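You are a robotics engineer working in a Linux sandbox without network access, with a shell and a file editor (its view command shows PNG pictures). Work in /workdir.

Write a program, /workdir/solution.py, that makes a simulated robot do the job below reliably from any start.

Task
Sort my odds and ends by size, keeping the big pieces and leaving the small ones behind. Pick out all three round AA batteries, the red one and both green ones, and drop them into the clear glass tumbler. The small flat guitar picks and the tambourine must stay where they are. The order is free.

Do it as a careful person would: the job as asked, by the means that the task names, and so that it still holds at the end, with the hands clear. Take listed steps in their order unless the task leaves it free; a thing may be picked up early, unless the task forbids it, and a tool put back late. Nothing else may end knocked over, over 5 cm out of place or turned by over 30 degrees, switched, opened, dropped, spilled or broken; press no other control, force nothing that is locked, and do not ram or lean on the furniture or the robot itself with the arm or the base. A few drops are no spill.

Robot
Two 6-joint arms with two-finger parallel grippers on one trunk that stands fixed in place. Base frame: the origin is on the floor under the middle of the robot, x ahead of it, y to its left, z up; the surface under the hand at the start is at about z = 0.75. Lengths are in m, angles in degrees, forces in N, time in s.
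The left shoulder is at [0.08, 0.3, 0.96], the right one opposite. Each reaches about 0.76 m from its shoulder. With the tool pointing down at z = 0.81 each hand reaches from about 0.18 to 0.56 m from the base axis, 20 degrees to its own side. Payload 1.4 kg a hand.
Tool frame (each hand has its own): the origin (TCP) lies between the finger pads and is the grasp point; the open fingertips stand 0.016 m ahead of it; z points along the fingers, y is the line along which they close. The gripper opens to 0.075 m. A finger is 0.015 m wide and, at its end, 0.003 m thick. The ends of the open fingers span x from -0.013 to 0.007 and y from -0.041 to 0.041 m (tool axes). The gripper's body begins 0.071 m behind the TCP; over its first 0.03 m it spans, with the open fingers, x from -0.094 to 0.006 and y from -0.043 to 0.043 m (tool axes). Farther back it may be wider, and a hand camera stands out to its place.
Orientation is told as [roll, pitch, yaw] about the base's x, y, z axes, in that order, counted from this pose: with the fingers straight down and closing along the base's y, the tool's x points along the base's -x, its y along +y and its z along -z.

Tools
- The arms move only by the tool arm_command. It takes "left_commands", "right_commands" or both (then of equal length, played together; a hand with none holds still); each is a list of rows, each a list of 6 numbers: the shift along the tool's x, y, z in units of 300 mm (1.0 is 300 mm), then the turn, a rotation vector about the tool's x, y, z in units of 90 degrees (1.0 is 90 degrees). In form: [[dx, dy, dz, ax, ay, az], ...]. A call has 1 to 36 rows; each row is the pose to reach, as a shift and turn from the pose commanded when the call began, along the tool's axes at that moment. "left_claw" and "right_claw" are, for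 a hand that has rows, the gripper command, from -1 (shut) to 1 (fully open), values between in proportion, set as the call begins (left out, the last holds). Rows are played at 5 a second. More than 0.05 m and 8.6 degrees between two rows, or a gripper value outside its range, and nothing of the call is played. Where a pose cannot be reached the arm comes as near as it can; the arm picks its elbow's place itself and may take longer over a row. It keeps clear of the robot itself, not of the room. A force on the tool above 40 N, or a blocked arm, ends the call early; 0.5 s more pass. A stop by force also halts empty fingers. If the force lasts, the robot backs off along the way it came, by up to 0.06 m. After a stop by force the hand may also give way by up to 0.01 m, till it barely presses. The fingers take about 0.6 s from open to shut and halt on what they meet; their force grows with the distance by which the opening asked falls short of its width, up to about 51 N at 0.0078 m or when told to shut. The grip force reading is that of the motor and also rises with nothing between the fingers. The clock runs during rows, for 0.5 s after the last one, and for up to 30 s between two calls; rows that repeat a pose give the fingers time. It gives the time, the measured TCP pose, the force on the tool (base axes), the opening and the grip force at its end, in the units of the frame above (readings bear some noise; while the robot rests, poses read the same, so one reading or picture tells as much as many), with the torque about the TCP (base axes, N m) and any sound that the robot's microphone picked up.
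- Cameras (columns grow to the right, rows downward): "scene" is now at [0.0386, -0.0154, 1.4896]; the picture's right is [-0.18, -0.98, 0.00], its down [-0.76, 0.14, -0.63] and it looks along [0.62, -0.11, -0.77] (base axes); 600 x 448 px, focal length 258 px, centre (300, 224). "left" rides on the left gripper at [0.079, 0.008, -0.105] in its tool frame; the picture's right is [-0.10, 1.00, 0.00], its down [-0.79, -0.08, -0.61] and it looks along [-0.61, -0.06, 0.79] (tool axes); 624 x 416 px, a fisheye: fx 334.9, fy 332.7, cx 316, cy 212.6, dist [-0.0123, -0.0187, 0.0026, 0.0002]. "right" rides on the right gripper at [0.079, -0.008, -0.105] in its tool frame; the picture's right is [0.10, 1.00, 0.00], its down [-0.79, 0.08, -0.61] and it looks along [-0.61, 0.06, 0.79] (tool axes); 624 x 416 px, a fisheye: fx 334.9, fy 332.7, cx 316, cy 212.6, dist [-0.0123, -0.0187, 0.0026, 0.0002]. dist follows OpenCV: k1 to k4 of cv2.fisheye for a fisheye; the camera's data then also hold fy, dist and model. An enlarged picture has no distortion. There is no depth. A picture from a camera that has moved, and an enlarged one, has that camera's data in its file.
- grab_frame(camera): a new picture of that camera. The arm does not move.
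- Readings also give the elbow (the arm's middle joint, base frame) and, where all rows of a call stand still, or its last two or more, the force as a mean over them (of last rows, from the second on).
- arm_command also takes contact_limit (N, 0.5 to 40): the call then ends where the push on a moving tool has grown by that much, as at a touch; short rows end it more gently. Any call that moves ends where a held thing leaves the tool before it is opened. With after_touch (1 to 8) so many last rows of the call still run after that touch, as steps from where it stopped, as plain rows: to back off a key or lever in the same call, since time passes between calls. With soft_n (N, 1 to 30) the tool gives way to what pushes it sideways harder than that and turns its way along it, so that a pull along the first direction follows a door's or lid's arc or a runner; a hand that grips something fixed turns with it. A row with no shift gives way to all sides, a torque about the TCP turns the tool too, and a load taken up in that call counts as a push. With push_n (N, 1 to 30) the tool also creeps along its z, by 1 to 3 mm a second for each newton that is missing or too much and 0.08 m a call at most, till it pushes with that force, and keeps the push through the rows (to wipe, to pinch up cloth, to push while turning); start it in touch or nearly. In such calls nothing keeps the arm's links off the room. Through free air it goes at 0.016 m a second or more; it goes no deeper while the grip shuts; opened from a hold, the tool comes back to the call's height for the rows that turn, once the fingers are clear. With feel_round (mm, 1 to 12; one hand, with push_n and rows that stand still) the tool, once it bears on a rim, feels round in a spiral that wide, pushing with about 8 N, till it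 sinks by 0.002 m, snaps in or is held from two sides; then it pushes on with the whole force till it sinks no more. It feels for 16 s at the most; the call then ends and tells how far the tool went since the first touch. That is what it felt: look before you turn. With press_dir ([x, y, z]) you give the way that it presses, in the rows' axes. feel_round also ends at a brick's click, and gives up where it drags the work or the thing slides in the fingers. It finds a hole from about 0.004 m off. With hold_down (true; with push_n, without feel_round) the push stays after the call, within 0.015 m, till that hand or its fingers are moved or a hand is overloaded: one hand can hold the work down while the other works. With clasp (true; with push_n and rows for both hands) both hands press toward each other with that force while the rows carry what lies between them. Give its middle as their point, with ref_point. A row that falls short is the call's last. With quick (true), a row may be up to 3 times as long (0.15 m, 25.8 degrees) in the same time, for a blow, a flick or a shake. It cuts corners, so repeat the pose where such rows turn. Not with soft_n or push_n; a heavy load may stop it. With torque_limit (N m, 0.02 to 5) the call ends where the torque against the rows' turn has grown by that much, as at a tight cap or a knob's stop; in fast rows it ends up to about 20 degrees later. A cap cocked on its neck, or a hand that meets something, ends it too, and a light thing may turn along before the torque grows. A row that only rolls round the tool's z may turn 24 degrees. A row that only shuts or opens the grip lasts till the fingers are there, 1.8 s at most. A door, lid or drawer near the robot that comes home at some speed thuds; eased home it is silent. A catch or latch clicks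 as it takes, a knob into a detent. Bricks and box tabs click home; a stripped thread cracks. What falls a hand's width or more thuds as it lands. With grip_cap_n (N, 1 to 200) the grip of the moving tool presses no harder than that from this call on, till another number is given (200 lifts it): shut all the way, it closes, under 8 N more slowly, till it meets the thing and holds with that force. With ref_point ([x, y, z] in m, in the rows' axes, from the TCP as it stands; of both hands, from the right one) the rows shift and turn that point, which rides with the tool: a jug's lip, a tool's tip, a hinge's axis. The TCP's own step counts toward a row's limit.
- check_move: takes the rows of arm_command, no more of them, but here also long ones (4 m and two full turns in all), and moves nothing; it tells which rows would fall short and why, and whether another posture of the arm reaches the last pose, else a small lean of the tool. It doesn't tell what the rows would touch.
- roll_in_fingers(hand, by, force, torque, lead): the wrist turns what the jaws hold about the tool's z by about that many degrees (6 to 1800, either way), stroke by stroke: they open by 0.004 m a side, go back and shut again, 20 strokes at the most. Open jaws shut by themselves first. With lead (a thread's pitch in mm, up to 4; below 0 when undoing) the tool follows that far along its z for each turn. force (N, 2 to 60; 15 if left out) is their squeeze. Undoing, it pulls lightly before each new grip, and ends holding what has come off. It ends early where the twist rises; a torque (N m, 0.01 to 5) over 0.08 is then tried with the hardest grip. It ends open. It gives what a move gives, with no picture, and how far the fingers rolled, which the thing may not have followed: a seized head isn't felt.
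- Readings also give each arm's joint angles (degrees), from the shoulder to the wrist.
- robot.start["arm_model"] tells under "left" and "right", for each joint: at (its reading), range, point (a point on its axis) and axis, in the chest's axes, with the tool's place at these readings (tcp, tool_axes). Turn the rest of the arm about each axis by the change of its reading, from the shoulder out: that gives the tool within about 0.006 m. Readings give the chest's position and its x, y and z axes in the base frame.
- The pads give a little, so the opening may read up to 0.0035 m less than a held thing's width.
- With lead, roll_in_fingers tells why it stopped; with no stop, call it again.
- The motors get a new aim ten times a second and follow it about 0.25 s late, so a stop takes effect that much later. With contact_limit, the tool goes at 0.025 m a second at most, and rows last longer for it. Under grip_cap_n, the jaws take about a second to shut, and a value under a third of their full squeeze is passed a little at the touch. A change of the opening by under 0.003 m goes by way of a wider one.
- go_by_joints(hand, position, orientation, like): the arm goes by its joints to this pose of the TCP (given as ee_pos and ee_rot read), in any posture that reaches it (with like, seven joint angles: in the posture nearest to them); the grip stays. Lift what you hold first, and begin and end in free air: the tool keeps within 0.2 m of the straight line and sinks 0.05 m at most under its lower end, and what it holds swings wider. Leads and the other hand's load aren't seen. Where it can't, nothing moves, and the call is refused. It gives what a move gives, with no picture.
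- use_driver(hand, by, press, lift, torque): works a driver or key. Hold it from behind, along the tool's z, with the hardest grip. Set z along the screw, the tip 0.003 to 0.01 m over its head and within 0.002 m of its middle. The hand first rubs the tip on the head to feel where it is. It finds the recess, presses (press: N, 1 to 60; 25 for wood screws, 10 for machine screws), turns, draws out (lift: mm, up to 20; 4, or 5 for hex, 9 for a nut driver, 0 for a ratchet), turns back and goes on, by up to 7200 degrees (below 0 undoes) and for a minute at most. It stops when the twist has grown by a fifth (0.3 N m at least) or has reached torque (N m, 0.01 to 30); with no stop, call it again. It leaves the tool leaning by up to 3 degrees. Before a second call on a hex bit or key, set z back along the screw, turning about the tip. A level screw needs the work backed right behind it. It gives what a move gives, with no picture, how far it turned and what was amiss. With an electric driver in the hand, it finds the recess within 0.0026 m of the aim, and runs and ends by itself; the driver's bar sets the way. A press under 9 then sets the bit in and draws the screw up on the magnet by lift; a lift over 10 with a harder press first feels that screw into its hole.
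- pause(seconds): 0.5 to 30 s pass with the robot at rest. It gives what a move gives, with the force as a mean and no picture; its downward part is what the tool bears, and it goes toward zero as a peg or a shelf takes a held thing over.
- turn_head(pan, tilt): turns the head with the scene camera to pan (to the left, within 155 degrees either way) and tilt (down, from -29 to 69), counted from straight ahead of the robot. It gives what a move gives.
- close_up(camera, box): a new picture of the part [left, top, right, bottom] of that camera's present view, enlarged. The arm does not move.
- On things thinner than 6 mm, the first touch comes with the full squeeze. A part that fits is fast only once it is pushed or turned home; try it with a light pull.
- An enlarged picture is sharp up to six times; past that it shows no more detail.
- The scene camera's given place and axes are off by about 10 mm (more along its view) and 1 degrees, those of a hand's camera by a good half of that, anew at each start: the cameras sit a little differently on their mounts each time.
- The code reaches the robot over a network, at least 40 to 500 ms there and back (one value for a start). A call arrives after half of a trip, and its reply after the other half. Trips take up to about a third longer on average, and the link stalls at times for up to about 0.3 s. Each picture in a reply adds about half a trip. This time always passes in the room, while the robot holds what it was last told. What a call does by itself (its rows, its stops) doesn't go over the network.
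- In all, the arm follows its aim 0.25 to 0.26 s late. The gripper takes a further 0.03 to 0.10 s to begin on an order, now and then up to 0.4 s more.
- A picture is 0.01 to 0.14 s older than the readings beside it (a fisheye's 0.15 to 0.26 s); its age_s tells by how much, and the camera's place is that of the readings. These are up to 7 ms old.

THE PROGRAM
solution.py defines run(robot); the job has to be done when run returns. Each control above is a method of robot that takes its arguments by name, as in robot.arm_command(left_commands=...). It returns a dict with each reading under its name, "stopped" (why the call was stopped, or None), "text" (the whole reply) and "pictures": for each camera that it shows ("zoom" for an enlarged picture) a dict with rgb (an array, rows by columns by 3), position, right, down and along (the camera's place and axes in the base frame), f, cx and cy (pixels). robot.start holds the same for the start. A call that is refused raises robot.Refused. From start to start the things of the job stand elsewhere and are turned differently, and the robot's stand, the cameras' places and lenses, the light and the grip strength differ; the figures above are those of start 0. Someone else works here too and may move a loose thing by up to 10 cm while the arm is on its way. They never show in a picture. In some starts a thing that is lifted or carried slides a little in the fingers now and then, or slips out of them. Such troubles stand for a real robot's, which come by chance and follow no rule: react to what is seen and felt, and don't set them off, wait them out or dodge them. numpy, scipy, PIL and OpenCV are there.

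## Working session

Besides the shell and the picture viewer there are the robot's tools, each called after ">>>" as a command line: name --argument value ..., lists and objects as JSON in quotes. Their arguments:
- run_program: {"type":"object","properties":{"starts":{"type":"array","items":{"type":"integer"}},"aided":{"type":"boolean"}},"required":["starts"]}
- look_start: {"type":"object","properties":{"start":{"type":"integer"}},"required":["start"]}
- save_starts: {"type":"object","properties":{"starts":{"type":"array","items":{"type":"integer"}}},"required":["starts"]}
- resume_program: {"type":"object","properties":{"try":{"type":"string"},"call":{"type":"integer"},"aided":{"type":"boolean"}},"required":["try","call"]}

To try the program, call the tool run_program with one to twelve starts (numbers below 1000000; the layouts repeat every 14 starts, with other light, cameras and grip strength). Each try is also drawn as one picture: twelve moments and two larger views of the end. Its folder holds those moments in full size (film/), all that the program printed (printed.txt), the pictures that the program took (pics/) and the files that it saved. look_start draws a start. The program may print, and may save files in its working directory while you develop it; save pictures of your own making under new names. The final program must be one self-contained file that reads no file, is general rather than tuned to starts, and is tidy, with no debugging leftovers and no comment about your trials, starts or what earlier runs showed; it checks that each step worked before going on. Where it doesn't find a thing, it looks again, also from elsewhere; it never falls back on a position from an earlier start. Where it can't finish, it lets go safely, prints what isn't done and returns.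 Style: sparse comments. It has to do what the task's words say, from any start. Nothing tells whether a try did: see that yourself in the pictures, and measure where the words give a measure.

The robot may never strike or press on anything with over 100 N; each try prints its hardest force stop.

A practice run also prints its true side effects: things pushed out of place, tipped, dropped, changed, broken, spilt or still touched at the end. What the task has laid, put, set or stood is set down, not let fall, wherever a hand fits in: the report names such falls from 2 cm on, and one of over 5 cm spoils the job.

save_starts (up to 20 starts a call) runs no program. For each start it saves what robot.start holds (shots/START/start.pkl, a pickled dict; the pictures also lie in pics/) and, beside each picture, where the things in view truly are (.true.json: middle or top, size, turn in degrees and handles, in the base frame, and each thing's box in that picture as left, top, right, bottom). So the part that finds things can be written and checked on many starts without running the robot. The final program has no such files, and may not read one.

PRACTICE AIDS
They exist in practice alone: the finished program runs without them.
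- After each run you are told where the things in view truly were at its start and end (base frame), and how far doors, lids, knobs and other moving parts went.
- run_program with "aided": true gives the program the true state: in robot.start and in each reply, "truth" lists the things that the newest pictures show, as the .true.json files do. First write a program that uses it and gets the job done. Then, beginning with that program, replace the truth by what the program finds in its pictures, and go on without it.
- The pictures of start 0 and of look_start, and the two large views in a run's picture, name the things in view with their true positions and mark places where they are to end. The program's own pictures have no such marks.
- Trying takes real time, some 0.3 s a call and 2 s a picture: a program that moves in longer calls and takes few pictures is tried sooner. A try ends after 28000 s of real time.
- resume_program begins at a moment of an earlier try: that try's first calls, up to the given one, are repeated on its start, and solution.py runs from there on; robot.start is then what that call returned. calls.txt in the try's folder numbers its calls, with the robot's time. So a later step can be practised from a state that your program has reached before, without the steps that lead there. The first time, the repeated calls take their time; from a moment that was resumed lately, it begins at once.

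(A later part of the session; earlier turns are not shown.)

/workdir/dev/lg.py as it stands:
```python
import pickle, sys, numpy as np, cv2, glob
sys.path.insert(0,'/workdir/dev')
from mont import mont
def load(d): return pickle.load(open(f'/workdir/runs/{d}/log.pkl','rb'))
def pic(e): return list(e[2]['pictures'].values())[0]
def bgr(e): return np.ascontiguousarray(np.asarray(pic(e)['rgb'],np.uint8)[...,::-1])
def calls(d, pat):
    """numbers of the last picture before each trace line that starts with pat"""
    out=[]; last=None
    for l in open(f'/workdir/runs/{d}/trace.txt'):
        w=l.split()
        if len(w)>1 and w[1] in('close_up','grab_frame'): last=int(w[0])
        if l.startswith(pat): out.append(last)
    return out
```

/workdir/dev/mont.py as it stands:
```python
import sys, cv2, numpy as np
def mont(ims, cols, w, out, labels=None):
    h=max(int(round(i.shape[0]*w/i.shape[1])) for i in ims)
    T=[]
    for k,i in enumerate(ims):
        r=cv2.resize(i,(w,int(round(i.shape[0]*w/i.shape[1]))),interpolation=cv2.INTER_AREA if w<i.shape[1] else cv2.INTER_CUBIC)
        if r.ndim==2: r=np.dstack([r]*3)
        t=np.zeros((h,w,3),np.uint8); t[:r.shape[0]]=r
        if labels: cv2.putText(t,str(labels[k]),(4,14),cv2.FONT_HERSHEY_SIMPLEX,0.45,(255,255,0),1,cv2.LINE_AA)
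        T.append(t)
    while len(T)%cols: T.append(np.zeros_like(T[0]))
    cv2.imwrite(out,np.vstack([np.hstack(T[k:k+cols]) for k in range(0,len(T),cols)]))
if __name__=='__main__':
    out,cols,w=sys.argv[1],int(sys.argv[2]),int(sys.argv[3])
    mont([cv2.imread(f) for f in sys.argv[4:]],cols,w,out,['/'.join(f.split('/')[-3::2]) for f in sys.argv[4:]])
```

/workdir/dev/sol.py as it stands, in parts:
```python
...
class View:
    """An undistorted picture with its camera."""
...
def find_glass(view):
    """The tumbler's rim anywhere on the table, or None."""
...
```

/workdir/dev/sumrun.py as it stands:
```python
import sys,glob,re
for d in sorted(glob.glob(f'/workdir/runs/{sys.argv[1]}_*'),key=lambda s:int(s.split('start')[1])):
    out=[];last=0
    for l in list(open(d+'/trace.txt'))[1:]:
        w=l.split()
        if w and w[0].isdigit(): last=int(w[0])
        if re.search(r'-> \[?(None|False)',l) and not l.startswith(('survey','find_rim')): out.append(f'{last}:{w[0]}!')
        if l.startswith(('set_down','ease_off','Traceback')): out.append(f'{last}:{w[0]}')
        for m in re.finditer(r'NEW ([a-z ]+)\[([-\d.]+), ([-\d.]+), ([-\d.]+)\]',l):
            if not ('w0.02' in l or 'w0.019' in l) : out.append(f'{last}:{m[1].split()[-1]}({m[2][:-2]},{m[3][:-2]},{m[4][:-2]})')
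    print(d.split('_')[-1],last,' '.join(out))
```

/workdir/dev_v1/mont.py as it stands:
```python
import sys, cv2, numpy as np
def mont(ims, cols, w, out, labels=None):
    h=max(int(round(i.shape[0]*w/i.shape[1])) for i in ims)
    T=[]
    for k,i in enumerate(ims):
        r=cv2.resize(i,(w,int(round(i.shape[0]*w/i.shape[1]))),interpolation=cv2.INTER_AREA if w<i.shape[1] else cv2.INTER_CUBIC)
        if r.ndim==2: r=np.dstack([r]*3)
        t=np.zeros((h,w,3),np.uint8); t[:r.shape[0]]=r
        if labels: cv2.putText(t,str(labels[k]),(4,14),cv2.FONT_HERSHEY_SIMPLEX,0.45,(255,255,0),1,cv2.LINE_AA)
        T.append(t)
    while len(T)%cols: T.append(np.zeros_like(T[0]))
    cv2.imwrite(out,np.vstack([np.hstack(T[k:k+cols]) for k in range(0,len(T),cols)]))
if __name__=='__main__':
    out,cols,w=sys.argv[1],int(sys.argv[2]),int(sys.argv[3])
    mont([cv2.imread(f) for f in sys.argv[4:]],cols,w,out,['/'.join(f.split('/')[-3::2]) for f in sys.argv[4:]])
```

>>> run_program --starts '[0,1,2,4,5,13]' --aided true

```text
start 0: the program ran to its end; ended at 217 s after 158 calls; force stops 0; side effects: none; picture: runs/007_start0/film.png
truly, at the start (base frame, m): aa battery middle [0.465, -0.11, 0.805], turned -90.0 degrees; tumbler middle [0.378, 0.143, 0.796], turned 18.0 degrees; aa battery middle [0.375, -0.11, 0.805], turned -90.0 degrees; aa battery middle [0.39, -0.195, 0.805], turned -90.0 degrees; guitar pick middle [0.474, -0.189, 0.799], turned -90.0 degrees; guitar pick middle [0.419, -0.149, 0.799], turned -90.0 degrees; tambourine middle [0.425, -0.151, 0.774], turned -90.0 degrees; headphone lead middle [0.665, 0.316, 0.76]
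truly, at the end (base frame, m): aa battery middle [0.39, 0.137, 0.769], turned -116.0 degrees; tumbler middle [0.378, 0.143, 0.796], turned 18.0 degrees; aa battery middle [0.366, 0.134, 0.777], turned -51.0 degrees; aa battery middle [0.377, 0.15, 0.777], turned -59.0 degrees; guitar pick middle [0.474, -0.189, 0.799], turned -90.0 degrees; guitar pick middle [0.419, -0.149, 0.799], turned -90.0 degrees; microfibre cloth middle [0.56, -0.516, 0.753], its own corners [[0.395, -0.347, 0.753], [0.393, -0.67, 0.754], [0.716, -0.678, 0.753], [0.718, -0.355, 0.755]], 100% lying open; tambourine middle [0.425, -0.151, 0.774], turned -90.0 degrees
truly, parts that move: tape stop key slides from 0 (shut) to 4 (open) mm: -0 at the start, -0 to -0 on the way, -0 at the end; tape play key slides from 0 (shut) to 4 (open) mm: -0 at the start, -0 to -0 on the way, -0 at the end; tape rewind key slides from 0 (shut) to 4 (open) mm: -0 at the start, -0 to -0 on the way, -0 at the end; cassette lid turns from 0 (shut) to 105 (open) degrees: -0 at the start, -0 to -0 on the way, -0 at the end
fault {'slip': [0.5, None, 1.6, None, 1.99]}
All three batteries are in the tumbler.
events [(86, None, ['heard: thud'])]

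start 1: the program ran to its end; ended at 304 s after 218 calls; force stops 0; side effects: none; picture: runs/007_start1/film.png
truly, at the start (base frame, m): aa battery middle [0.465, -0.06, 0.805], turned -90.0 degrees; tumbler middle [0.398, 0.195, 0.796], turned 163.0 degrees; aa battery middle [0.375, -0.06, 0.805], turned -90.0 degrees; aa battery middle [0.39, -0.145, 0.805], turned -90.0 degrees; guitar pick middle [0.474, -0.139, 0.799], turned -90.0 degrees; guitar pick middle [0.419, -0.099, 0.799], turned -90.0 degrees; tambourine middle [0.425, -0.101, 0.774], turned -90.0 degrees
truly, at the end (base frame, m): aa battery middle [0.423, 0.139, 0.775], turned 16.0 degrees; tumbler middle [0.398, 0.195, 0.796], turned 163.0 degrees; aa battery middle [0.409, 0.187, 0.769], turned -127.0 degrees; aa battery middle [0.393, 0.204, 0.769], turned -133.0 degrees; guitar pick middle [0.474, -0.139, 0.799], turned -90.0 degrees; guitar pick middle [0.419, -0.099, 0.799], turned -90.0 degrees; microfibre cloth middle [0.56, -0.466, 0.753], its own corners [[0.395, -0.297, 0.753], [0.393, -0.62, 0.754], [0.716, -0.628, 0.753], [0.718, -0.305, 0.755]], 100% lying open; tambourine middle [0.425, -0.1, 0.774], turned -90.0 degrees
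truly, parts that move: tape stop key slides from 0 (shut) to 4 (open) mm: -0 at the start, -0 to -0 on the way, -0 at the end; tape play key slides from 0 (shut) to 4 (open) mm: -0 at the start, -0 to -0 on the way, -0 at the end; tape rewind key slides from 0 (shut) to 4 (open) mm: -0 at the start, -0 to -0 on the way, -0 at the end; cassette lid turns from 0 (shut) to 105 (open) degrees: -0 at the start, -0 to -0 on the way, -0 at the end; right speaker power switch slides from 0 (shut) to 6 (open) mm: 6 at the start, 6 to 6 on the way, 6 at the end; right speaker volume knob turns from 0 (shut) to 270 (open) degrees: 135 at the start, 135 to 135 on the way, 135 at the end; headphone level knob turns from 0 (shut) to 270 (open) degrees: 0 at the start, 0 to 0 on the way, 0 at the end
fault {'slip': [0.99, None, 1.75, None, 2.99]}
Not done: of the batteries, 1 red not seen in the tumbler.
events [(72, None, ['heard: thud'])]

start 2: the program ran to its end; ended at 171 s after 121 calls; force stops 0; side effects: none; picture: runs/007_start2/film.png
truly, at the start (base frame, m): aa battery middle [0.465, -0.06, 0.805], turned -90.0 degrees; tumbler middle [0.413, 0.095, 0.796], turned -100.0 degrees; aa battery middle [0.375, -0.06, 0.805], turned -90.0 degrees; aa battery middle [0.39, -0.145, 0.805], turned -90.0 degrees; guitar pick middle [0.474, -0.139, 0.799], turned -90.0 degrees; guitar pick middle [0.419, -0.099, 0.799], turned -90.0 degrees; tambourine middle [0.425, -0.101, 0.774], turned -90.0 degrees
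truly, at the end (base frame, m): aa battery middle [0.417, 0.081, 0.769], turned 16.0 degrees; tumbler middle [0.413, 0.095, 0.796], turned -100.0 degrees; aa battery middle [0.405, 0.106, 0.769], turned -142.0 degrees; aa battery middle [0.419, 0.098, 0.774], turned 27.0 degrees; guitar pick middle [0.474, -0.139, 0.799], turned -90.0 degrees; guitar pick middle [0.419, -0.099, 0.799], turned -90.0 degrees; microfibre cloth middle [0.56, -0.466, 0.753], its own corners [[0.395, -0.297, 0.753], [0.393, -0.62, 0.754], [0.716, -0.628, 0.753], [0.718, -0.305, 0.755]], 100% lying open; tambourine middle [0.425, -0.101, 0.774], turned -90.0 degrees
truly, parts that move: tape stop key slides from 0 (shut) to 4 (open) mm: -0 at the start, -0 to -0 on the way, -0 at the end; tape play key slides from 0 (shut) to 4 (open) mm: -0 at the start, -0 to -0 on the way, -0 at the end; tape rewind key slides from 0 (shut) to 4 (open) mm: -0 at the start, -0 to -0 on the way, -0 at the end; cassette lid turns from 0 (shut) to 105 (open) degrees: -0 at the start, -0 to -0 on the way, -0 at the end
fault {'ends': 1, 'ease': 1}
All three batteries are in the tumbler.
events []

start 4: the program ran to its end; ended at 134 s after 91 calls; force stops 0; side effects: none; picture: runs/007_start4/film.png
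truly, at the start (base frame, m): aa battery middle [0.465, -0.06, 0.805], turned -90.0 degrees; tumbler middle [0.383, 0.181, 0.796], turned -56.0 degrees; aa battery middle [0.375, -0.06, 0.805], turned -90.0 degrees; aa battery middle [0.39, -0.145, 0.805], turned -90.0 degrees; guitar pick middle [0.474, -0.139, 0.799], turned -90.0 degrees; guitar pick middle [0.419, -0.099, 0.799], turned -90.0 degrees; tambourine middle [0.425, -0.1, 0.774], turned -90.0 degrees
truly, at the end (base frame, m): aa battery middle [0.384, 0.175, 0.774], turned -80.0 degrees; tumbler middle [0.383, 0.181, 0.796], turned -56.0 degrees; aa battery middle [0.369, 0.182, 0.769], turned -93.0 degrees; aa battery middle [0.396, 0.187, 0.769], turned -68.0 degrees; guitar pick middle [0.473, -0.139, 0.799], turned -90.0 degrees; guitar pick middle [0.418, -0.099, 0.799], turned -90.0 degrees; microfibre cloth middle [0.561, -0.466, 0.753], its own corners [[0.395, -0.296, 0.753], [0.393, -0.62, 0.754], [0.716, -0.628, 0.753], [0.718, -0.305, 0.755]], 100% lying open; tambourine middle [0.424, -0.1, 0.774], turned -90.0 degrees
truly, parts that move: tape stop key slides from 0 (shut) to 4 (open) mm: -0 at the start, -0 to -0 on the way, -0 at the end; tape play key slides from 0 (shut) to 4 (open) mm: -0 at the start, -0 to -0 on the way, -0 at the end; tape rewind key slides from 0 (shut) to 4 (open) mm: -0 at the start, -0 to -0 on the way, -0 at the end; cassette lid turns from 0 (shut) to 105 (open) degrees: -0 at the start, -0 to -0 on the way, -0 at the end
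fault {'glass': [(0.09, 0.03), (-0.03, 0.09), (0.03, -0.09)]}
All three batteries are in the tumbler.
events []

start 5: the program ran to its end; ended at 407 s after 269 calls; force stops 0; side effects: none; picture: runs/007_start5/film.png
truly, at the start (base frame, m): aa battery middle [0.465, -0.11, 0.805], turned -90.0 degrees; tumbler middle [0.437, 0.104, 0.796], turned 47.0 degrees; aa battery middle [0.375, -0.11, 0.805], turned -90.0 degrees; aa battery middle [0.39, -0.195, 0.805], turned -90.0 degrees; guitar pick middle [0.474, -0.189, 0.799], turned -90.0 degrees; guitar pick middle [0.419, -0.149, 0.799], turned -90.0 degrees; tambourine middle [0.425, -0.151, 0.774], turned -90.0 degrees; headphone lead middle [0.665, 0.316, 0.76]
truly, at the end (base frame, m): aa battery middle [0.439, 0.117, 0.769], turned 173.0 degrees; tumbler middle [0.437, 0.104, 0.796], turned 47.0 degrees; aa battery middle [0.44, 0.091, 0.769], turned 5.0 degrees; aa battery middle [0.363, -0.131, 0.805], turned 108.0 degrees; guitar pick middle [0.474, -0.189, 0.799], turned -90.0 degrees; guitar pick middle [0.419, -0.149, 0.799], turned -90.0 degrees; microfibre cloth middle [0.56, -0.516, 0.753], its own corners [[0.395, -0.347, 0.753], [0.393, -0.67, 0.754], [0.716, -0.678, 0.753], [0.718, -0.355, 0.755]], 100% lying open; tambourine middle [0.425, -0.15, 0.774], turned -90.0 degrees
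truly, parts that move: tape stop key slides from 0 (shut) to 4 (open) mm: -0 at the start, -0 to -0 on the way, -0 at the end; tape play key slides from 0 (shut) to 4 (open) mm: -0 at the start, -0 to -0 on the way, -0 at the end; tape rewind key slides from 0 (shut) to 4 (open) mm: -0 at the start, -0 to -0 on the way, -0 at the end; cassette lid turns from 0 (shut) to 105 (open) degrees: -0 at the start, -0 to -0 on the way, -0 at the end; right speaker power switch slides from 0 (shut) to 6 (open) mm: 6 at the start, 6 to 6 on the way, 6 at the end; right speaker volume knob turns from 0 (shut) to 270 (open) degrees: 135 at the start, 135 to 135 on the way, 135 at the end; headphone level knob turns from 0 (shut) to 270 (open) degrees: 0 at the start, 0 to 0 on the way, 0 at the end
fault {'relay': 1}
Not done: of the batteries, 1 green not seen in the tumbler.
events [(93, None, ["left hand out of reach, approached as far as the arm can: row 2 (row 2: the arm can't take that pose from this posture; short by 0.011 m and 0.0 degrees)"]), (123, None, ["left hand out of reach, approached as far as the arm can: row 6 (row 6: the arm can't take that pose from this pos

start 13: the program ran to its end; ended at 505 s after 376 calls; force stops 0; side effects: none; picture: runs/007_start13/film.png
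truly, at the start (base frame, m): aa battery middle [0.415, -0.06, 0.805], turned -90.0 degrees; tumbler middle [0.393, 0.167, 0.796], turned -149.0 degrees; aa battery middle [0.325, -0.06, 0.805], turned -90.0 degrees; aa battery middle [0.34, -0.145, 0.805], turned -90.0 degrees; guitar pick middle [0.424, -0.139, 0.799], turned -90.0 degrees; guitar pick middle [0.369, -0.099, 0.799], turned -90.0 degrees; tambourine middle [0.375, -0.1, 0.774], turned -90.0 degrees; headphone lead middle [0.615, 0.366, 0.76]
truly, at the end (base frame, m): aa battery middle [0.392, 0.163, 0.769], turned -112.0 degrees; tumbler middle [0.393, 0.167, 0.796], turned -149.0 degrees; aa battery middle [0.38, 0.173, 0.769], turned -112.0 degrees; aa battery middle [0.413, 0.154, 0.788], turned -156.0 degrees; guitar pick middle [0.426, -0.139, 0.799], turned -90.0 degrees; guitar pick middle [0.371, -0.099, 0.799], turned -90.0 degrees; microfibre cloth middle [0.51, -0.466, 0.753], its own corners [[0.345, -0.297, 0.753], [0.343, -0.62, 0.754], [0.666, -0.628, 0.753], [0.668, -0.305, 0.755]], 100% lying open; tambourine middle [0.379, -0.1, 0.774], turned -90.0 degrees; headphone lead middle [0.615, 0.366, 0.76]
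truly, parts that move: right speaker power switch slides from 0 (shut) to 6 (open) mm: 6 at the start, 6 to 6 on the way, 6 at the end; right speaker volume knob turns from 0 (shut) to 270 (open) degrees: 135 at the start, 135 to 135 on the way, 135 at the end; tape stop key slides from 0 (shut) to 4 (open) mm: -0 at the start, -0 to -0 on the way, -0 at the end; tape play key slides from 0 (shut) to 4 (open) mm: -0 at the start, -0 to -0 on the way, -0 at the end; tape rewind key slides from 0 (shut) to 4 (open) mm: -0 at the start, -0 to -0 on the way, -0 at the end; headphone level knob turns from 0 (shut) to 270 (open) degrees: 0 at the start, 0 to 0 on the way, 0 at the end; gain knob turns from 0 (shut) to 270 (open) degrees: 0 at the start, 0 to 0 on the way, 0 at the end; phantom power switch slides from 0 (shut) to 6 (open) mm: 0 at the start, 0 to 0 on the way, 0 at the end
fault {'blind': 1}
All three batteries are in the tumbler.
events []
```

```bash
cd /workdir; python dev/sumrun.py 007
```

```text
start0 158 11:pick_up! 19:battery(429,-108,805) 20:spot! 20:pick_up! 38:deliver! 70:size_up! 70:pick_up! 87:deliver! 129:deliver!
start1 218 20:deliver! 53:battery(411,-46,805) 54:spot! 54:pick_up! 73:deliver! 85:spot! 85:pick_up! 135:spot! 135:size_up! 135:pick_up! 160:spot! 160:size_up! 160:pick_up! 185:spot! 185:size_up! 185:pick_up!
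start2 121 21:ease_off! 21:ease_off 29:battery(401,-150,805) 30:battery(396,-152,805) 30:set_down! 30:set_down 45:ease_off! 45:ease_off 75:ease_off! 75:ease_off 103:ease_off! 103:ease_off
start4 91 21:sight_rim! 49:sight_rim!
start5 269 21:deliver! 26:set_down! 26:set_down 91:battery(363,-143,805) 92:spot! 92:pick_up! 106:spot! 106:pick_up! 127:sight_rim! 127:drop_in! 132:sight_rim! 132:drop_in! 139:sight_rim! 139:drop_in! 150:drop_in! 150:deliver! 157:set_down! 157:set_down 171:deliver! 178:set_down! 178:set_down 191:spot! 191:pick_up! 207:deliver! 214:set_down! 214:set_down 229:deliver! 236:set_down! 236:set_down
start13 376 34:sight_rim! 36:sight_rim! 36:deliver! 44:set_down! 44:set_down 76:sight_rim! 78:sight_rim! 78:deliver! 84:set_down! 84:set_down 122:sight_rim! 124:sight_rim! 124:deliver! 131:set_down! 131:set_down 163:sight_rim! 165:sight_rim! 165:deliver! 172:set_down! 172:set_down 208:tambourine(377,-101,774) 295:pick(426,-139,799) 295:pick(371,-99,799) 295:tambourine(379,-100,774) 298:sight_rim! 300:sight_rim! 300:deliver! 308:set_down! 308:set_down
```

```bash
cd /workdir; cat > dev/tr.py <<'EOF'
import sys,re
d=sys.argv[1]; R=[tuple(map(int,a.split('-'))) for a in sys.argv[2:]]; last=0
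for l in list(open(f'/workdir/runs/{d}/trace.txt'))[1:]:
    w=l.split()
    if w and w[0].isdigit(): last=int(w[0])
    if any(a<=last<=b for a,b in R):
        if len(w)>1 and w[1]=='close_up' and 'NEW' not in l: continue
        l=re.sub(r'(?<![\w.])(-?\d{2,})\.\d\b',r'\1',l); l=re.sub(r' \(\d+\.\ds\)| tool\[.*?\]','',l); l=l.replace(', ',',')
        print(l.strip()[:190])
EOF
python dev/tr.py 007_start0 8-15 66-70; echo; python dev/tr.py 007_start1 71-92 130-135
```

```text
add -> Layout(t[424,-144,798] g[381,146,842] [r[470,-103,805]@-89 g[395,-189,805]@-88 g[380,-104,805]@-90] picks 2)
colours_in_glass -> {'red': 0,'green': 0}
survey -> [g[395,-189,805]@-88 Grip(right [395,-193,814]y-88t0 o0.034 c0.00)]
10 11 r [392,-174,903] [-0.2,0.2,-88] Fz0.0 w0.0752
find_camera_shift -> [4.7,3.3,-2.7]
spot -> [g[386,-198,805]@90 Layout([r[457,-113,805]@-88 g[371,-114,805]@-90 g[386,-198,805]@90] picks 2)]
size_up -> [g[386,-198,805]@90 Layout(t[415,-153,798] g[373,137,842] [r[457,-113,805]@-88 g[371,-114,805]@-90 g[386,-198,805]@90] picks 2)]
pick_up -> None
12 16 r [248,-448,998] [-0.3,0.4,0.0] Fz-2.6 w0.0752
13 16 r [249,-449,999] [-0.3,0.2,0.0] Fz-1.8 w0.0752
add -> Layout(t[424,-144,798] g[381,146,842] [r[470,-103,805]@-89 g[395,-189,805]@-89 g[380,-104,805]@-89] picks 2)
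add -> Layout(t[426,-144,798] g[381,146,842] [g[427,-108,805]@64 g[397,-189,805]@-89] picks 2)
colours_in_glass -> {'red': 283,'green': 0}
survey -> [g[397,-189,805]@-89 Grip(left [397,-188,814]y-89t35 o0.034 c1.64)]
69 92 l [399,-165,907] [0.8,-35,-88] Fz-2.1 w0.075
find_camera_shift -> [6.6,-2.3,-7.4]
spot -> [g[421,-144,805]@65 Layout([g[421,-144,805]@65 g[386,-239,805]@88] picks 2)]
size_up -> None
pick_up -> None

71 106 r [387,126,912] [-0.5,-33,36] Fz0.7 w0.0133 HELD[395,115,890] h[0.868,0.911]
INJECT drop
72 108 r [387,126,912] [-0.5,-33,36] Fz0.2 w0.0241 NEW aa battery[426,138,776]@-13  ['heard: thud']
73 110 r [387,127,912] [-0.5,-33,36] Fz-0.6 w0.0002
deliver -> False
74 114 r [252,-447,998] [0.9,-1.0,0.5] Fz-3.9 w0.0002
75 115 r [250,-448,999] [0.2,-0.2,0.2] Fz-0.9 w0.0002
add -> Layout(t[418,-80,798] g[394,221,842] [g[391,-131,805]@-89] picks 2)
colours_in_glass -> {'red': 0,'green': 181}
survey -> [g[391,-131,805]@-89 Grip(left [391,-131,814]y-89t28 o0.034 c0.87)]
79 122 l [393,-108,906] [0.7,-28,-88] Fz-1.7 w0.075
find_camera_shift -> [-5.3,-0.8,-0.5]
spot -> [g[386,-170,805]@88 Layout([g[386,-170,805]@88] picks 2)]
size_up -> [g[386,-170,805]@88 Layout(t[412,-119,798] g[388,182,842] [g[386,-170,805]@88] picks 2)]
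81 125 l [389,-170,851] [1.1,-35,-92] Fz1.4 w0.034
spot -> [g[380,-172,805]@87 Layout([g[380,-172,805]@87] picks 3)]
83 127 l [383,-173,824] [1.0,-35,-92] Fz2.2 w0.034
84 128 l [383,-174,824] [1.1,-35,-92] Fz3.9 w0.034
touch_down -> True
spot -> [None Layout([] picks 1)]
pick_up -> None
86 131 l [379,-171,894] [-0.3,-34,-92] Fz-0.2 w0.034
87 135 l [249,448,999] [-0.2,-0.1,-0.1] Fz-3.4 w0.034
88 136 l [249,448,999] [-0.2,-0.2,-0.1] Fz-1.2 w0.034
add -> Layout(t[418,-80,798] g[394,221,842] [g[392,-131,805]@-89] picks 2)
colours_in_glass -> {'red': 0,'green': 174}
survey -> [g[392,-131,805]@-89 Grip(right [391,-127,814]y91t0 o0.034 c0.00)]
92 142 r [391,-149,904] [0.0,-0.2,90] Fz-0.8 w0.075
130 191 r [239,-121,970] [0.2,0.0,-0.1] Fz-1.6 w0.075
add -> Layout(t[418,-80,798] g[394,221,842] [r[466,179,757]@43] picks 3)
132 194 r [249,-449,999] [-0.5,0.0,0.0] Fz-3.0 w0.075
133 195 r [249,-449,999] [-0.4,0.1,0.0] Fz-2.4 w0.075
survey -> [r[466,179,757]@43 Grip(left [464,181,766]y-47t0 o0.066 c8.55)]
134 198 l [450,196,904] [0.2,-0.7,-46] Fz-0.7 w0.0746
spot -> [None Layout([g[397,200,757]@47 g[412,183,757]@53] picks 0)]
size_up -> None
pick_up -> None
```

```bash
cd /workdir; cat > dev/sh.py <<'EOF'
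import sys; sys.path.insert(0,'/workdir/dev')
from lg import *
cols,w=int(sys.argv[1]),int(sys.argv[2]); ims=[];lab=[]
for a in sys.argv[3:]:
    d,ns=a.split(':'); L=load(d)
    for n in ns.split(','): ims.append(bgr(L[int(n)])); lab.append(f'{d} {n}')
mont(ims,cols,w,'/workdir/pics/m1.png',lab)
EOF
python dev/sh.py 3 400 007_start1:82,85,78,131,135 007_start0:70; python dev/tr.py 007_start5 21-26 89-93 104-106 120-157 | cut -c1-170
```

```text
find_rim_near -> Rim(0.75 [429,122,862] [ 6.4 -1.7])
sight_rim -> [427,116,858]
deliver -> False
22 33 r [448,-75,903] [0.3,-0.7,-34] Fz0.3 w0.013 HELD[443,-82,880] h[0.861,0.899]
23 35 r [466,-86,846] [0.6,-1.0,-34] Fz2.2 w0.013 HELD[460,-92,824] h[0.805,0.843]
24 37 r [468,-87,828] [1.1,-0.9,-35] Fz6.7 w0.0131 HELD[462,-95,810] h[0.796,0.824]
touch_down -> True
25 39 r [468,-87,820] [0.7,-0.6,-35] Fz2.3 w0.0219 NEW aa battery[462,-96,805]@149
26 41 r [463,-89,898] [-0.1,-0.1,-34] Fz-1.4 w0.0219 NEW aa battery[458,-103,805]@149
set_down -> None
89 133 l [373,-161,906] [0.5,-28,-88] Fz0.3 w0.075
spot -> [g[390,-204,805]@89 Layout([g[390,-204,805]@89] picks 2)]
size_up -> [g[390,-204,805]@89 Layout(t[419,-160,798] g[434,86,842] [g[390,-204,805]@89] picks 2)]
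91 135 l [387,-205,849] [0.3,-34,-91] Fz-1.0 w0.0337 NEW aa battery[363,-143,805]@-90
spot -> [None Layout([] picks 2)]
pick_up -> None
93 137 l [388,-205,883] [1.0,-35,-91] Fz0.9 w0.0337  ["left hand out of reach,approached as far as the arm can: row 2 (row 2: the arm can't take that pose from this postu
104 155 l [367,-151,822] [0.7,-28,-92] Fz2.1 w0.0338
105 155 l [367,-151,820] [0.8,-28,-92] Fz2.1 w0.0337
touch_down -> True
spot -> [None Layout([] picks 2)]
pick_up -> None
120 177 l [365,-150,820] [0.6,-21,-92] Fz4.8 w0.0335
touch_down -> True
spot -> [g[363,-145,805]@88 Layout([g[363,-145,805]@88] picks 2)]
122 180 l [366,-152,820] [1.0,-21,-92] Fz3.1 w0.0132 HELD[368,-143,805] h[0.795,0.815]
pick_up -> Load(Grip(left [363,-150,815]y-91t21 o0.034 c0.87) arr[10,0.0,6.3])
123 182 l [364,-148,899] [0.5,-21,-92] Fz1.1 w0.0132 HELD[365,-141,885] h[0.874,0.895]  ["left hand out of reach,approached as far as the arm can: row 6 (row 6: the arm c
124 185 l [406,102,920] [0.1,-41,-30] Fz0.1 w0.0132 HELD[404,103,908] h[0.89,0.926]
find_rim_near -> Rim(0.83 [441,105,844] [ 1.1 -2.6])
sight_rim -> [438,103,842]
release_pose -> [441,101,846]y-27t42
126 188 l [437,101,871] [0.1,-41,-27] Fz0.9 w0.0132 HELD[435,102,859] h[0.841,0.877]
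find_rim_near -> Rim(0.59 [439,104,843] [ 1.  -1.9])
sight_rim -> None
drop_in -> False
128 190 l [436,102,887] [0.1,-40,-27] Fz-3.3 w0.0132 HELD[434,103,875] h[0.857,0.892]
129 191 l [413,115,918] [0.1,-41,-27] Fz0.1 w0.0132 HELD[412,116,906] h[0.888,0.924]
find_rim_near -> Rim(0.84 [440,105,844] [ 1.2 -2.4])
sight_rim -> [437,104,843]
release_pose -> [441,102,847]y-27t42
131 194 l [434,104,869] [0.1,-41,-27] Fz0.2 w0.0132 HELD[432,105,857] h[0.839,0.875]
find_rim_near -> Rim(0.54 [439,104,843] [ 0.9 -1.8])
sight_rim -> None
drop_in -> False
133 195 l [435,103,887] [0.1,-40,-27] Fz-3.8 w0.0132 HELD[433,105,875] h[0.857,0.893]
134 197 l [415,114,919] [0.1,-42,-27] Fz0.6 w0.0132 HELD[413,115,907] h[0.889,0.925]
find_rim_near -> Rim(0.84 [440,105,843] [ 1.2 -2.5])
sight_rim -> [437,103,842]
release_pose -> [441,102,846]y-27t42
136 200 l [434,103,867] [0.1,-41,-27] Fz0.1 w0.0132 HELD[432,105,856] h[0.838,0.873]
find_rim_near -> Rim(0.55 [439,103,843] [ 1.  -2.2])
sight_rim -> [438,103,843]
release_pose -> [442,101,847]y-27t42
138 201 l [435,103,867] [0.1,-41,-27] Fz1.1 w0.0132 HELD[433,105,855] h[0.838,0.873]
find_rim_near -> Rim(0.53 [438,104,845] [ 2.9 -5.3])
sight_rim -> None
drop_in -> False
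140 203 l [436,103,885] [0.0,-40,-27] Fz-4.3 w0.0132 HELD[434,104,873] h[0.855,0.89]
141 204 l [414,114,917] [0.0,-41,-27] Fz-0.7 w0.0132 HELD[413,115,904] h[0.886,0.922]
find_rim_near -> Rim(0.84 [440,105,843] [ 1.1 -2.4])
sight_rim -> [437,103,843]
release_pose -> [440,102,847]y-27t42
143 207 l [433,102,869] [0.0,-41,-27] Fz-0.1 w0.0132 HELD[432,105,857] h[0.839,0.875]
find_rim_near -> Rim(0.53 [439,103,843] [ 0.9 -1.5])
sight_rim -> [438,102,842]
release_pose -> [441,100,846]y-27t42
145 209 l [435,102,869] [0.0,-41,-27] Fz-0.4 w0.0132 HELD[434,104,857] h[0.839,0.875]
find_rim_near -> Rim(0.54 [439,103,842] [ 0.9 -1.6])
sight_rim -> [438,103,842]
release_pose -> [442,101,846]y-27t42
147 211 l [435,102,869] [0.0,-41,-27] Fz0.4 w0.0132 HELD[434,104,857] h[0.839,0.875]
find_rim_near -> Rim(0.55 [439,103,842] [ 0.9 -1.7])
sight_rim -> [438,103,842]
release_pose -> [442,101,846]y-27t42
149 212 l [435,102,869] [0.0,-41,-27] Fz-0.6 w0.0132 HELD[434,104,857] h[0.839,0.875]
find_rim_near -> Rim(0.55 [439,103,843] [ 0.9 -1.6])
sight_rim -> [438,103,842]
release_pose -> [442,101,846]y-27t42
drop_in -> False
deliver -> False
151 215 l [437,102,887] [0.0,-40,-27] Fz-4.0 w0.0132 HELD[436,103,875] h[0.857,0.892]
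152 218 l [358,-126,897] [0.2,-21,-71] Fz-2.0 w0.0132 HELD[357,-118,882] h[0.872,0.893]
153 220 l [365,-143,842] [0.0,-20,-72] Fz0.3 w0.0132 HELD[365,-134,827] h[0.816,0.838]
154 222 l [367,-146,820] [0.3,-21,-72] Fz3.2 w0.0132 HELD[367,-138,805] h[0.795,0.816]
155 222 l [367,-147,820] [0.3,-21,-72] Fz3.3 w0.0132 HELD[367,-138,805] h[0.795,0.816]
touch_down -> True
156 225 l [368,-146,820] [0.2,-21,-72] Fz0.9 w0.0221 NEW aa battery[367,-138,805]@-70
157 226 l [366,-146,898] [0.2,-21,-72] Fz-1.3 w0.0221
set_down -> None
```

View /workdir/pics/m1.png

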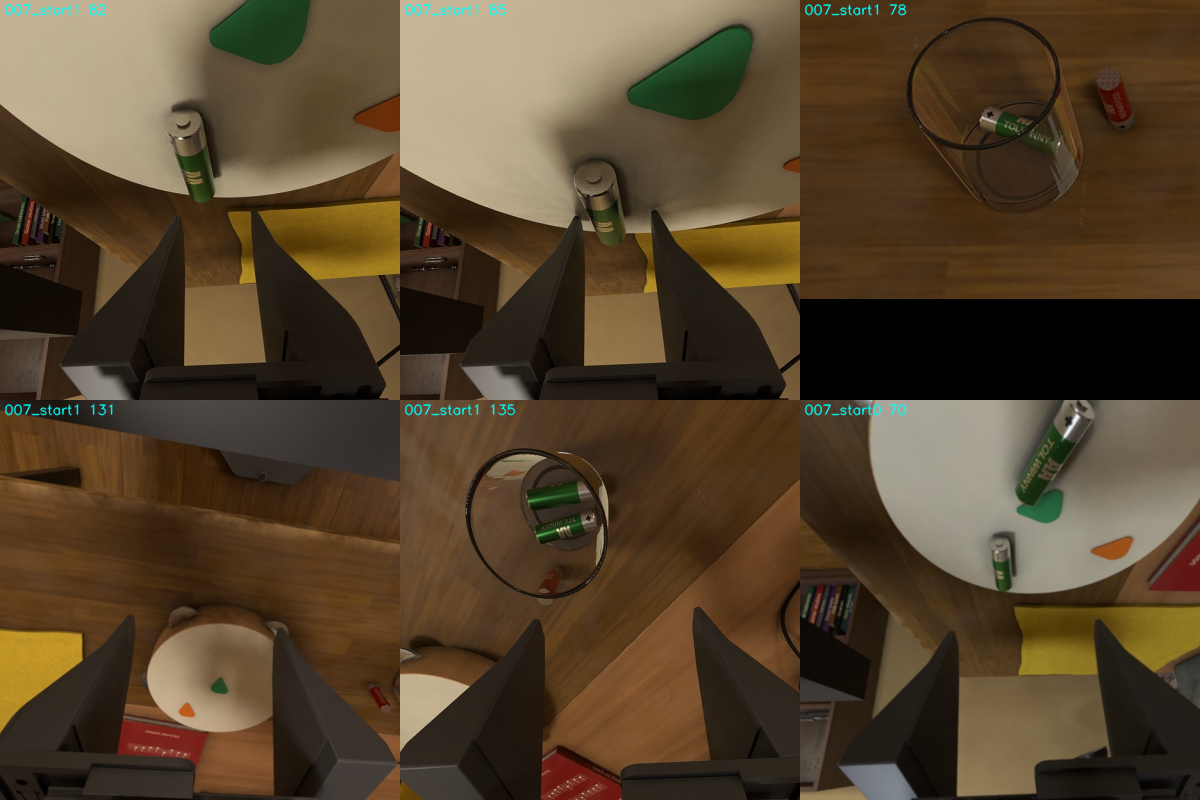

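```bash
cd /workdir; grep "^  \(1[6-9]\|2[0-2]\) " runs/007_start5/trace.txt | cut -c1-170; grep -n "add ->\|find_rim_near" runs/007_start13/trace.txt | head -14 | cut -c1-120; python - <<'EOF'
import sys; sys.path.insert(0,'/workdir/dev')
from lg import *
import sol as S, re
L=load('007_start13')
for n,e in enumerate(L[:120]):
    if e[0]=='close_up' and e[1]['camera']!='scene' and pic(e)['position'][2]>1.04:
        r=S.find_glass(S.View(pic(e))); print(n,e[1]['camera'],r and (round(r.share,2),r.centre.round(3).tolist()),end='; ')
print()
# slides: change of held pose at constant tilt
for d in sorted(glob.glob('/workdir/runs/00[4-7]*')):
    prev=None
    for l in open(d+'/trace.txt'):
        m=re.match(r'\s+(\d+) [\d.]+ [rl] \[.*?\] \[(.*?), (.*?), (.*?)\].*tool\[(.*?)\] h\[(.*?), (.*?)\]',l)
        if l.startswith(('pick_up','drop_in')): prev=None
        if m:
            tilt=-float(m[3]); ext=(float(m[7])-float(m[6]))*1000; t=np.array(eval(m[5]))
            if prev and abs(prev[0]-tilt)<3 and (abs(prev[1]-ext)>3.5 or np.abs(prev[2]-t).max()>2.5): print(d[-12:],m[1],prev,(tilt,round(ext),t))
            prev=(tilt,round(ext),t)
EOF
python dev/sh.py 3 400 007_start5:21,125,132
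```

```text
  16 20.1 r [463.1, -93.7, 815.3] [-0.4, -0.3, 86.4] Fz3.8 w0.0343  
  17 close_up right
  18 23.1 r [465.7, -93.3, 814.8] [-1.4, -0.4, 86.6] Fz1.8 w0.013 HELD[472.0, -111.0, 805.0] tool[17.0, -7.0, 10.0] h[0.795, 0.815]  
  19 24.9 r [461.6, -95.7, 898.2] [-0.1, 0.4, 86.7] Fz-1.3 w0.013 HELD[467.0, -111.0, 876.0] tool[15.0, -6.0, 22.0] h[0.858, 0.894]  
  20 27.9 r [416.4, 88.5, 919.1] [0.3, -40.7, 47.6] Fz-1.0 w0.013 HELD[432.0, 79.0, 882.0] tool[22.0, -18.0, 30.0] h[0.856, 0.909]  
  21 close_up right HELD[432.0, 79.0, 882.0] tool[22.0, -18.0, 30.0] h[0.856, 0.909]
  22 33.7 r [448.5, -75.7, 903.4] [0.3, -0.7, -34.4] Fz0.3 w0.013 HELD[443.0, -82.0, 880.0] tool[1.0, -8.0, 23.0] h[0.861, 0.899]  
10:add -> Layout([] picks 0) (0.4s)
19:add -> Layout([] picks 0) (1.3s)
23:add -> Layout([] picks 0) (0.6s)
26:add -> Layout(t[368.0, -104.0, 798.0] g[644.5, 333.9, 842.0] [g[339.3, -149.3, 805.1]@-84 g[322.6, -77.4, 805.1]@-82]
50:find_rim_near -> None (0.9s)
54:find_rim_near -> None (0.8s)
71:add -> Layout([] picks 0) (0.3s)
80:add -> Layout([] picks 0) (1.4s)
83:add -> Layout([] picks 0) (0.6s)
86:add -> Layout(t[368.0, -106.0, 798.0] g[644.1, 332.7, 842.0] [g[340.6, -149.8, 805.1]@-84 g[345.3, -46.2, 805.1]@-25]
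111:find_rim_near -> None (0.9s)
115:find_rim_near -> None (0.7s)
130:add -> Layout([] picks 0) (0.3s)
139:add -> Layout([] picks 0) (1.3s)
18 right None; 20 right (0.51, [0.644, 0.338, 0.842]); 58 right None; 60 right (0.52, [0.643, 0.337, 0.842]); 98 right None; 100 right (0.5, [0.644, 0.338, 0.842]); 
/004_start12 19 (42.0, 47, array([ 5.,  1., 10.])) (41.6, 46, array([ 5.,  4., 10.]))
/006_start11 48 (45.5, 48, array([ 5.,  1., 12.])) (46.4, 49, array([ 5.,  5., 11.]))
s/006_start2 22 (41.2, 45, array([2., 0., 8.])) (41.1, 46, array([3., 3., 8.]))
s/007_start0 53 (6.4, 21, array([-10.,   3.,  12.])) (7.2, 19, array([ 2., 46., 10.]))
s/007_start1 35 (-0.7, 21, array([13., -4., 11.])) (0.8, 20, array([17., -6., 11.]))
/007_start13 38 (0.7, 17, array([ 4.,  6., 12.])) (0.5, 16, array([ 7.,  6., 12.]))
/007_start13 73 (0.9, 17, array([ 7.,  6., 12.])) (0.8, 20, array([ 4.,  6., 12.]))
/007_start13 167 (7.4, 21, array([ 5.,  7., 14.])) (7.1, 17, array([-18.,  -5.,  45.]))
/007_start13 168 (7.1, 17, array([-18.,  -5.,  45.])) (7.5, 17, array([-17.,  -8.,  22.]))
/007_start13 169 (7.5, 17, array([-17.,  -8.,  22.])) (7.6, 17, array([-17.,  -9.,  18.]))
/007_start13 212 (41.4, 49, array([7., 0., 8.])) (42.5, 48, array([6., 4., 9.]))
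/007_start13 349 (35.2, 40, array([ 8.,  1., 11.])) (35.5, 41, array([ 8.,  4., 11.]))
s/007_start2 24 (-0.7, 17, array([-10.,   1.,  15.])) (-0.2, 17, array([-13.,  -2.,  14.]))
s/007_start2 46 (0.1, 18, array([-11.,  -2.,  13.])) (-0.4, 17, array([-0., -2., 12.]))
s/007_start2 108 (41.3, 47, array([ 1.,  0., 11.])) (41.3, 46, array([ 1.,  3., 11.]))
s/007_start4 22 (45.7, 49, array([16., -8., 14.])) (45.0, 49, array([14., -5., 14.]))
s/007_start4 78 (40.9, 42, array([15., -7., 18.])) (42.2, 42, array([ 18., -10.,  19.]))
s/007_start5 24 (1.0, 38, array([ 2., -9., 22.])) (0.9, 28, array([  2., -10.,  18.]))
s/007_start5 172 (-0.2, 16, array([-3., -3., 14.])) (-0.1, 22, array([13., -4., 11.]))
s/007_start5 208 (-0.0, 22, array([-4., -3., 16.])) (-0.1, 23, array([12., -4., 13.]))
s/007_start5 209 (-0.1, 23, array([12., -4., 13.])) (0.4, 22, array([15., -5., 11.]))
s/007_start5 228 (0.4, 22, array([15., -4., 11.])) (-0.4, 20, array([-7., -3., 13.]))
s/007_start5 230 (-0.0, 20, array([-7., -3., 15.])) (-0.2, 24, array([10., -4., 12.]))
```

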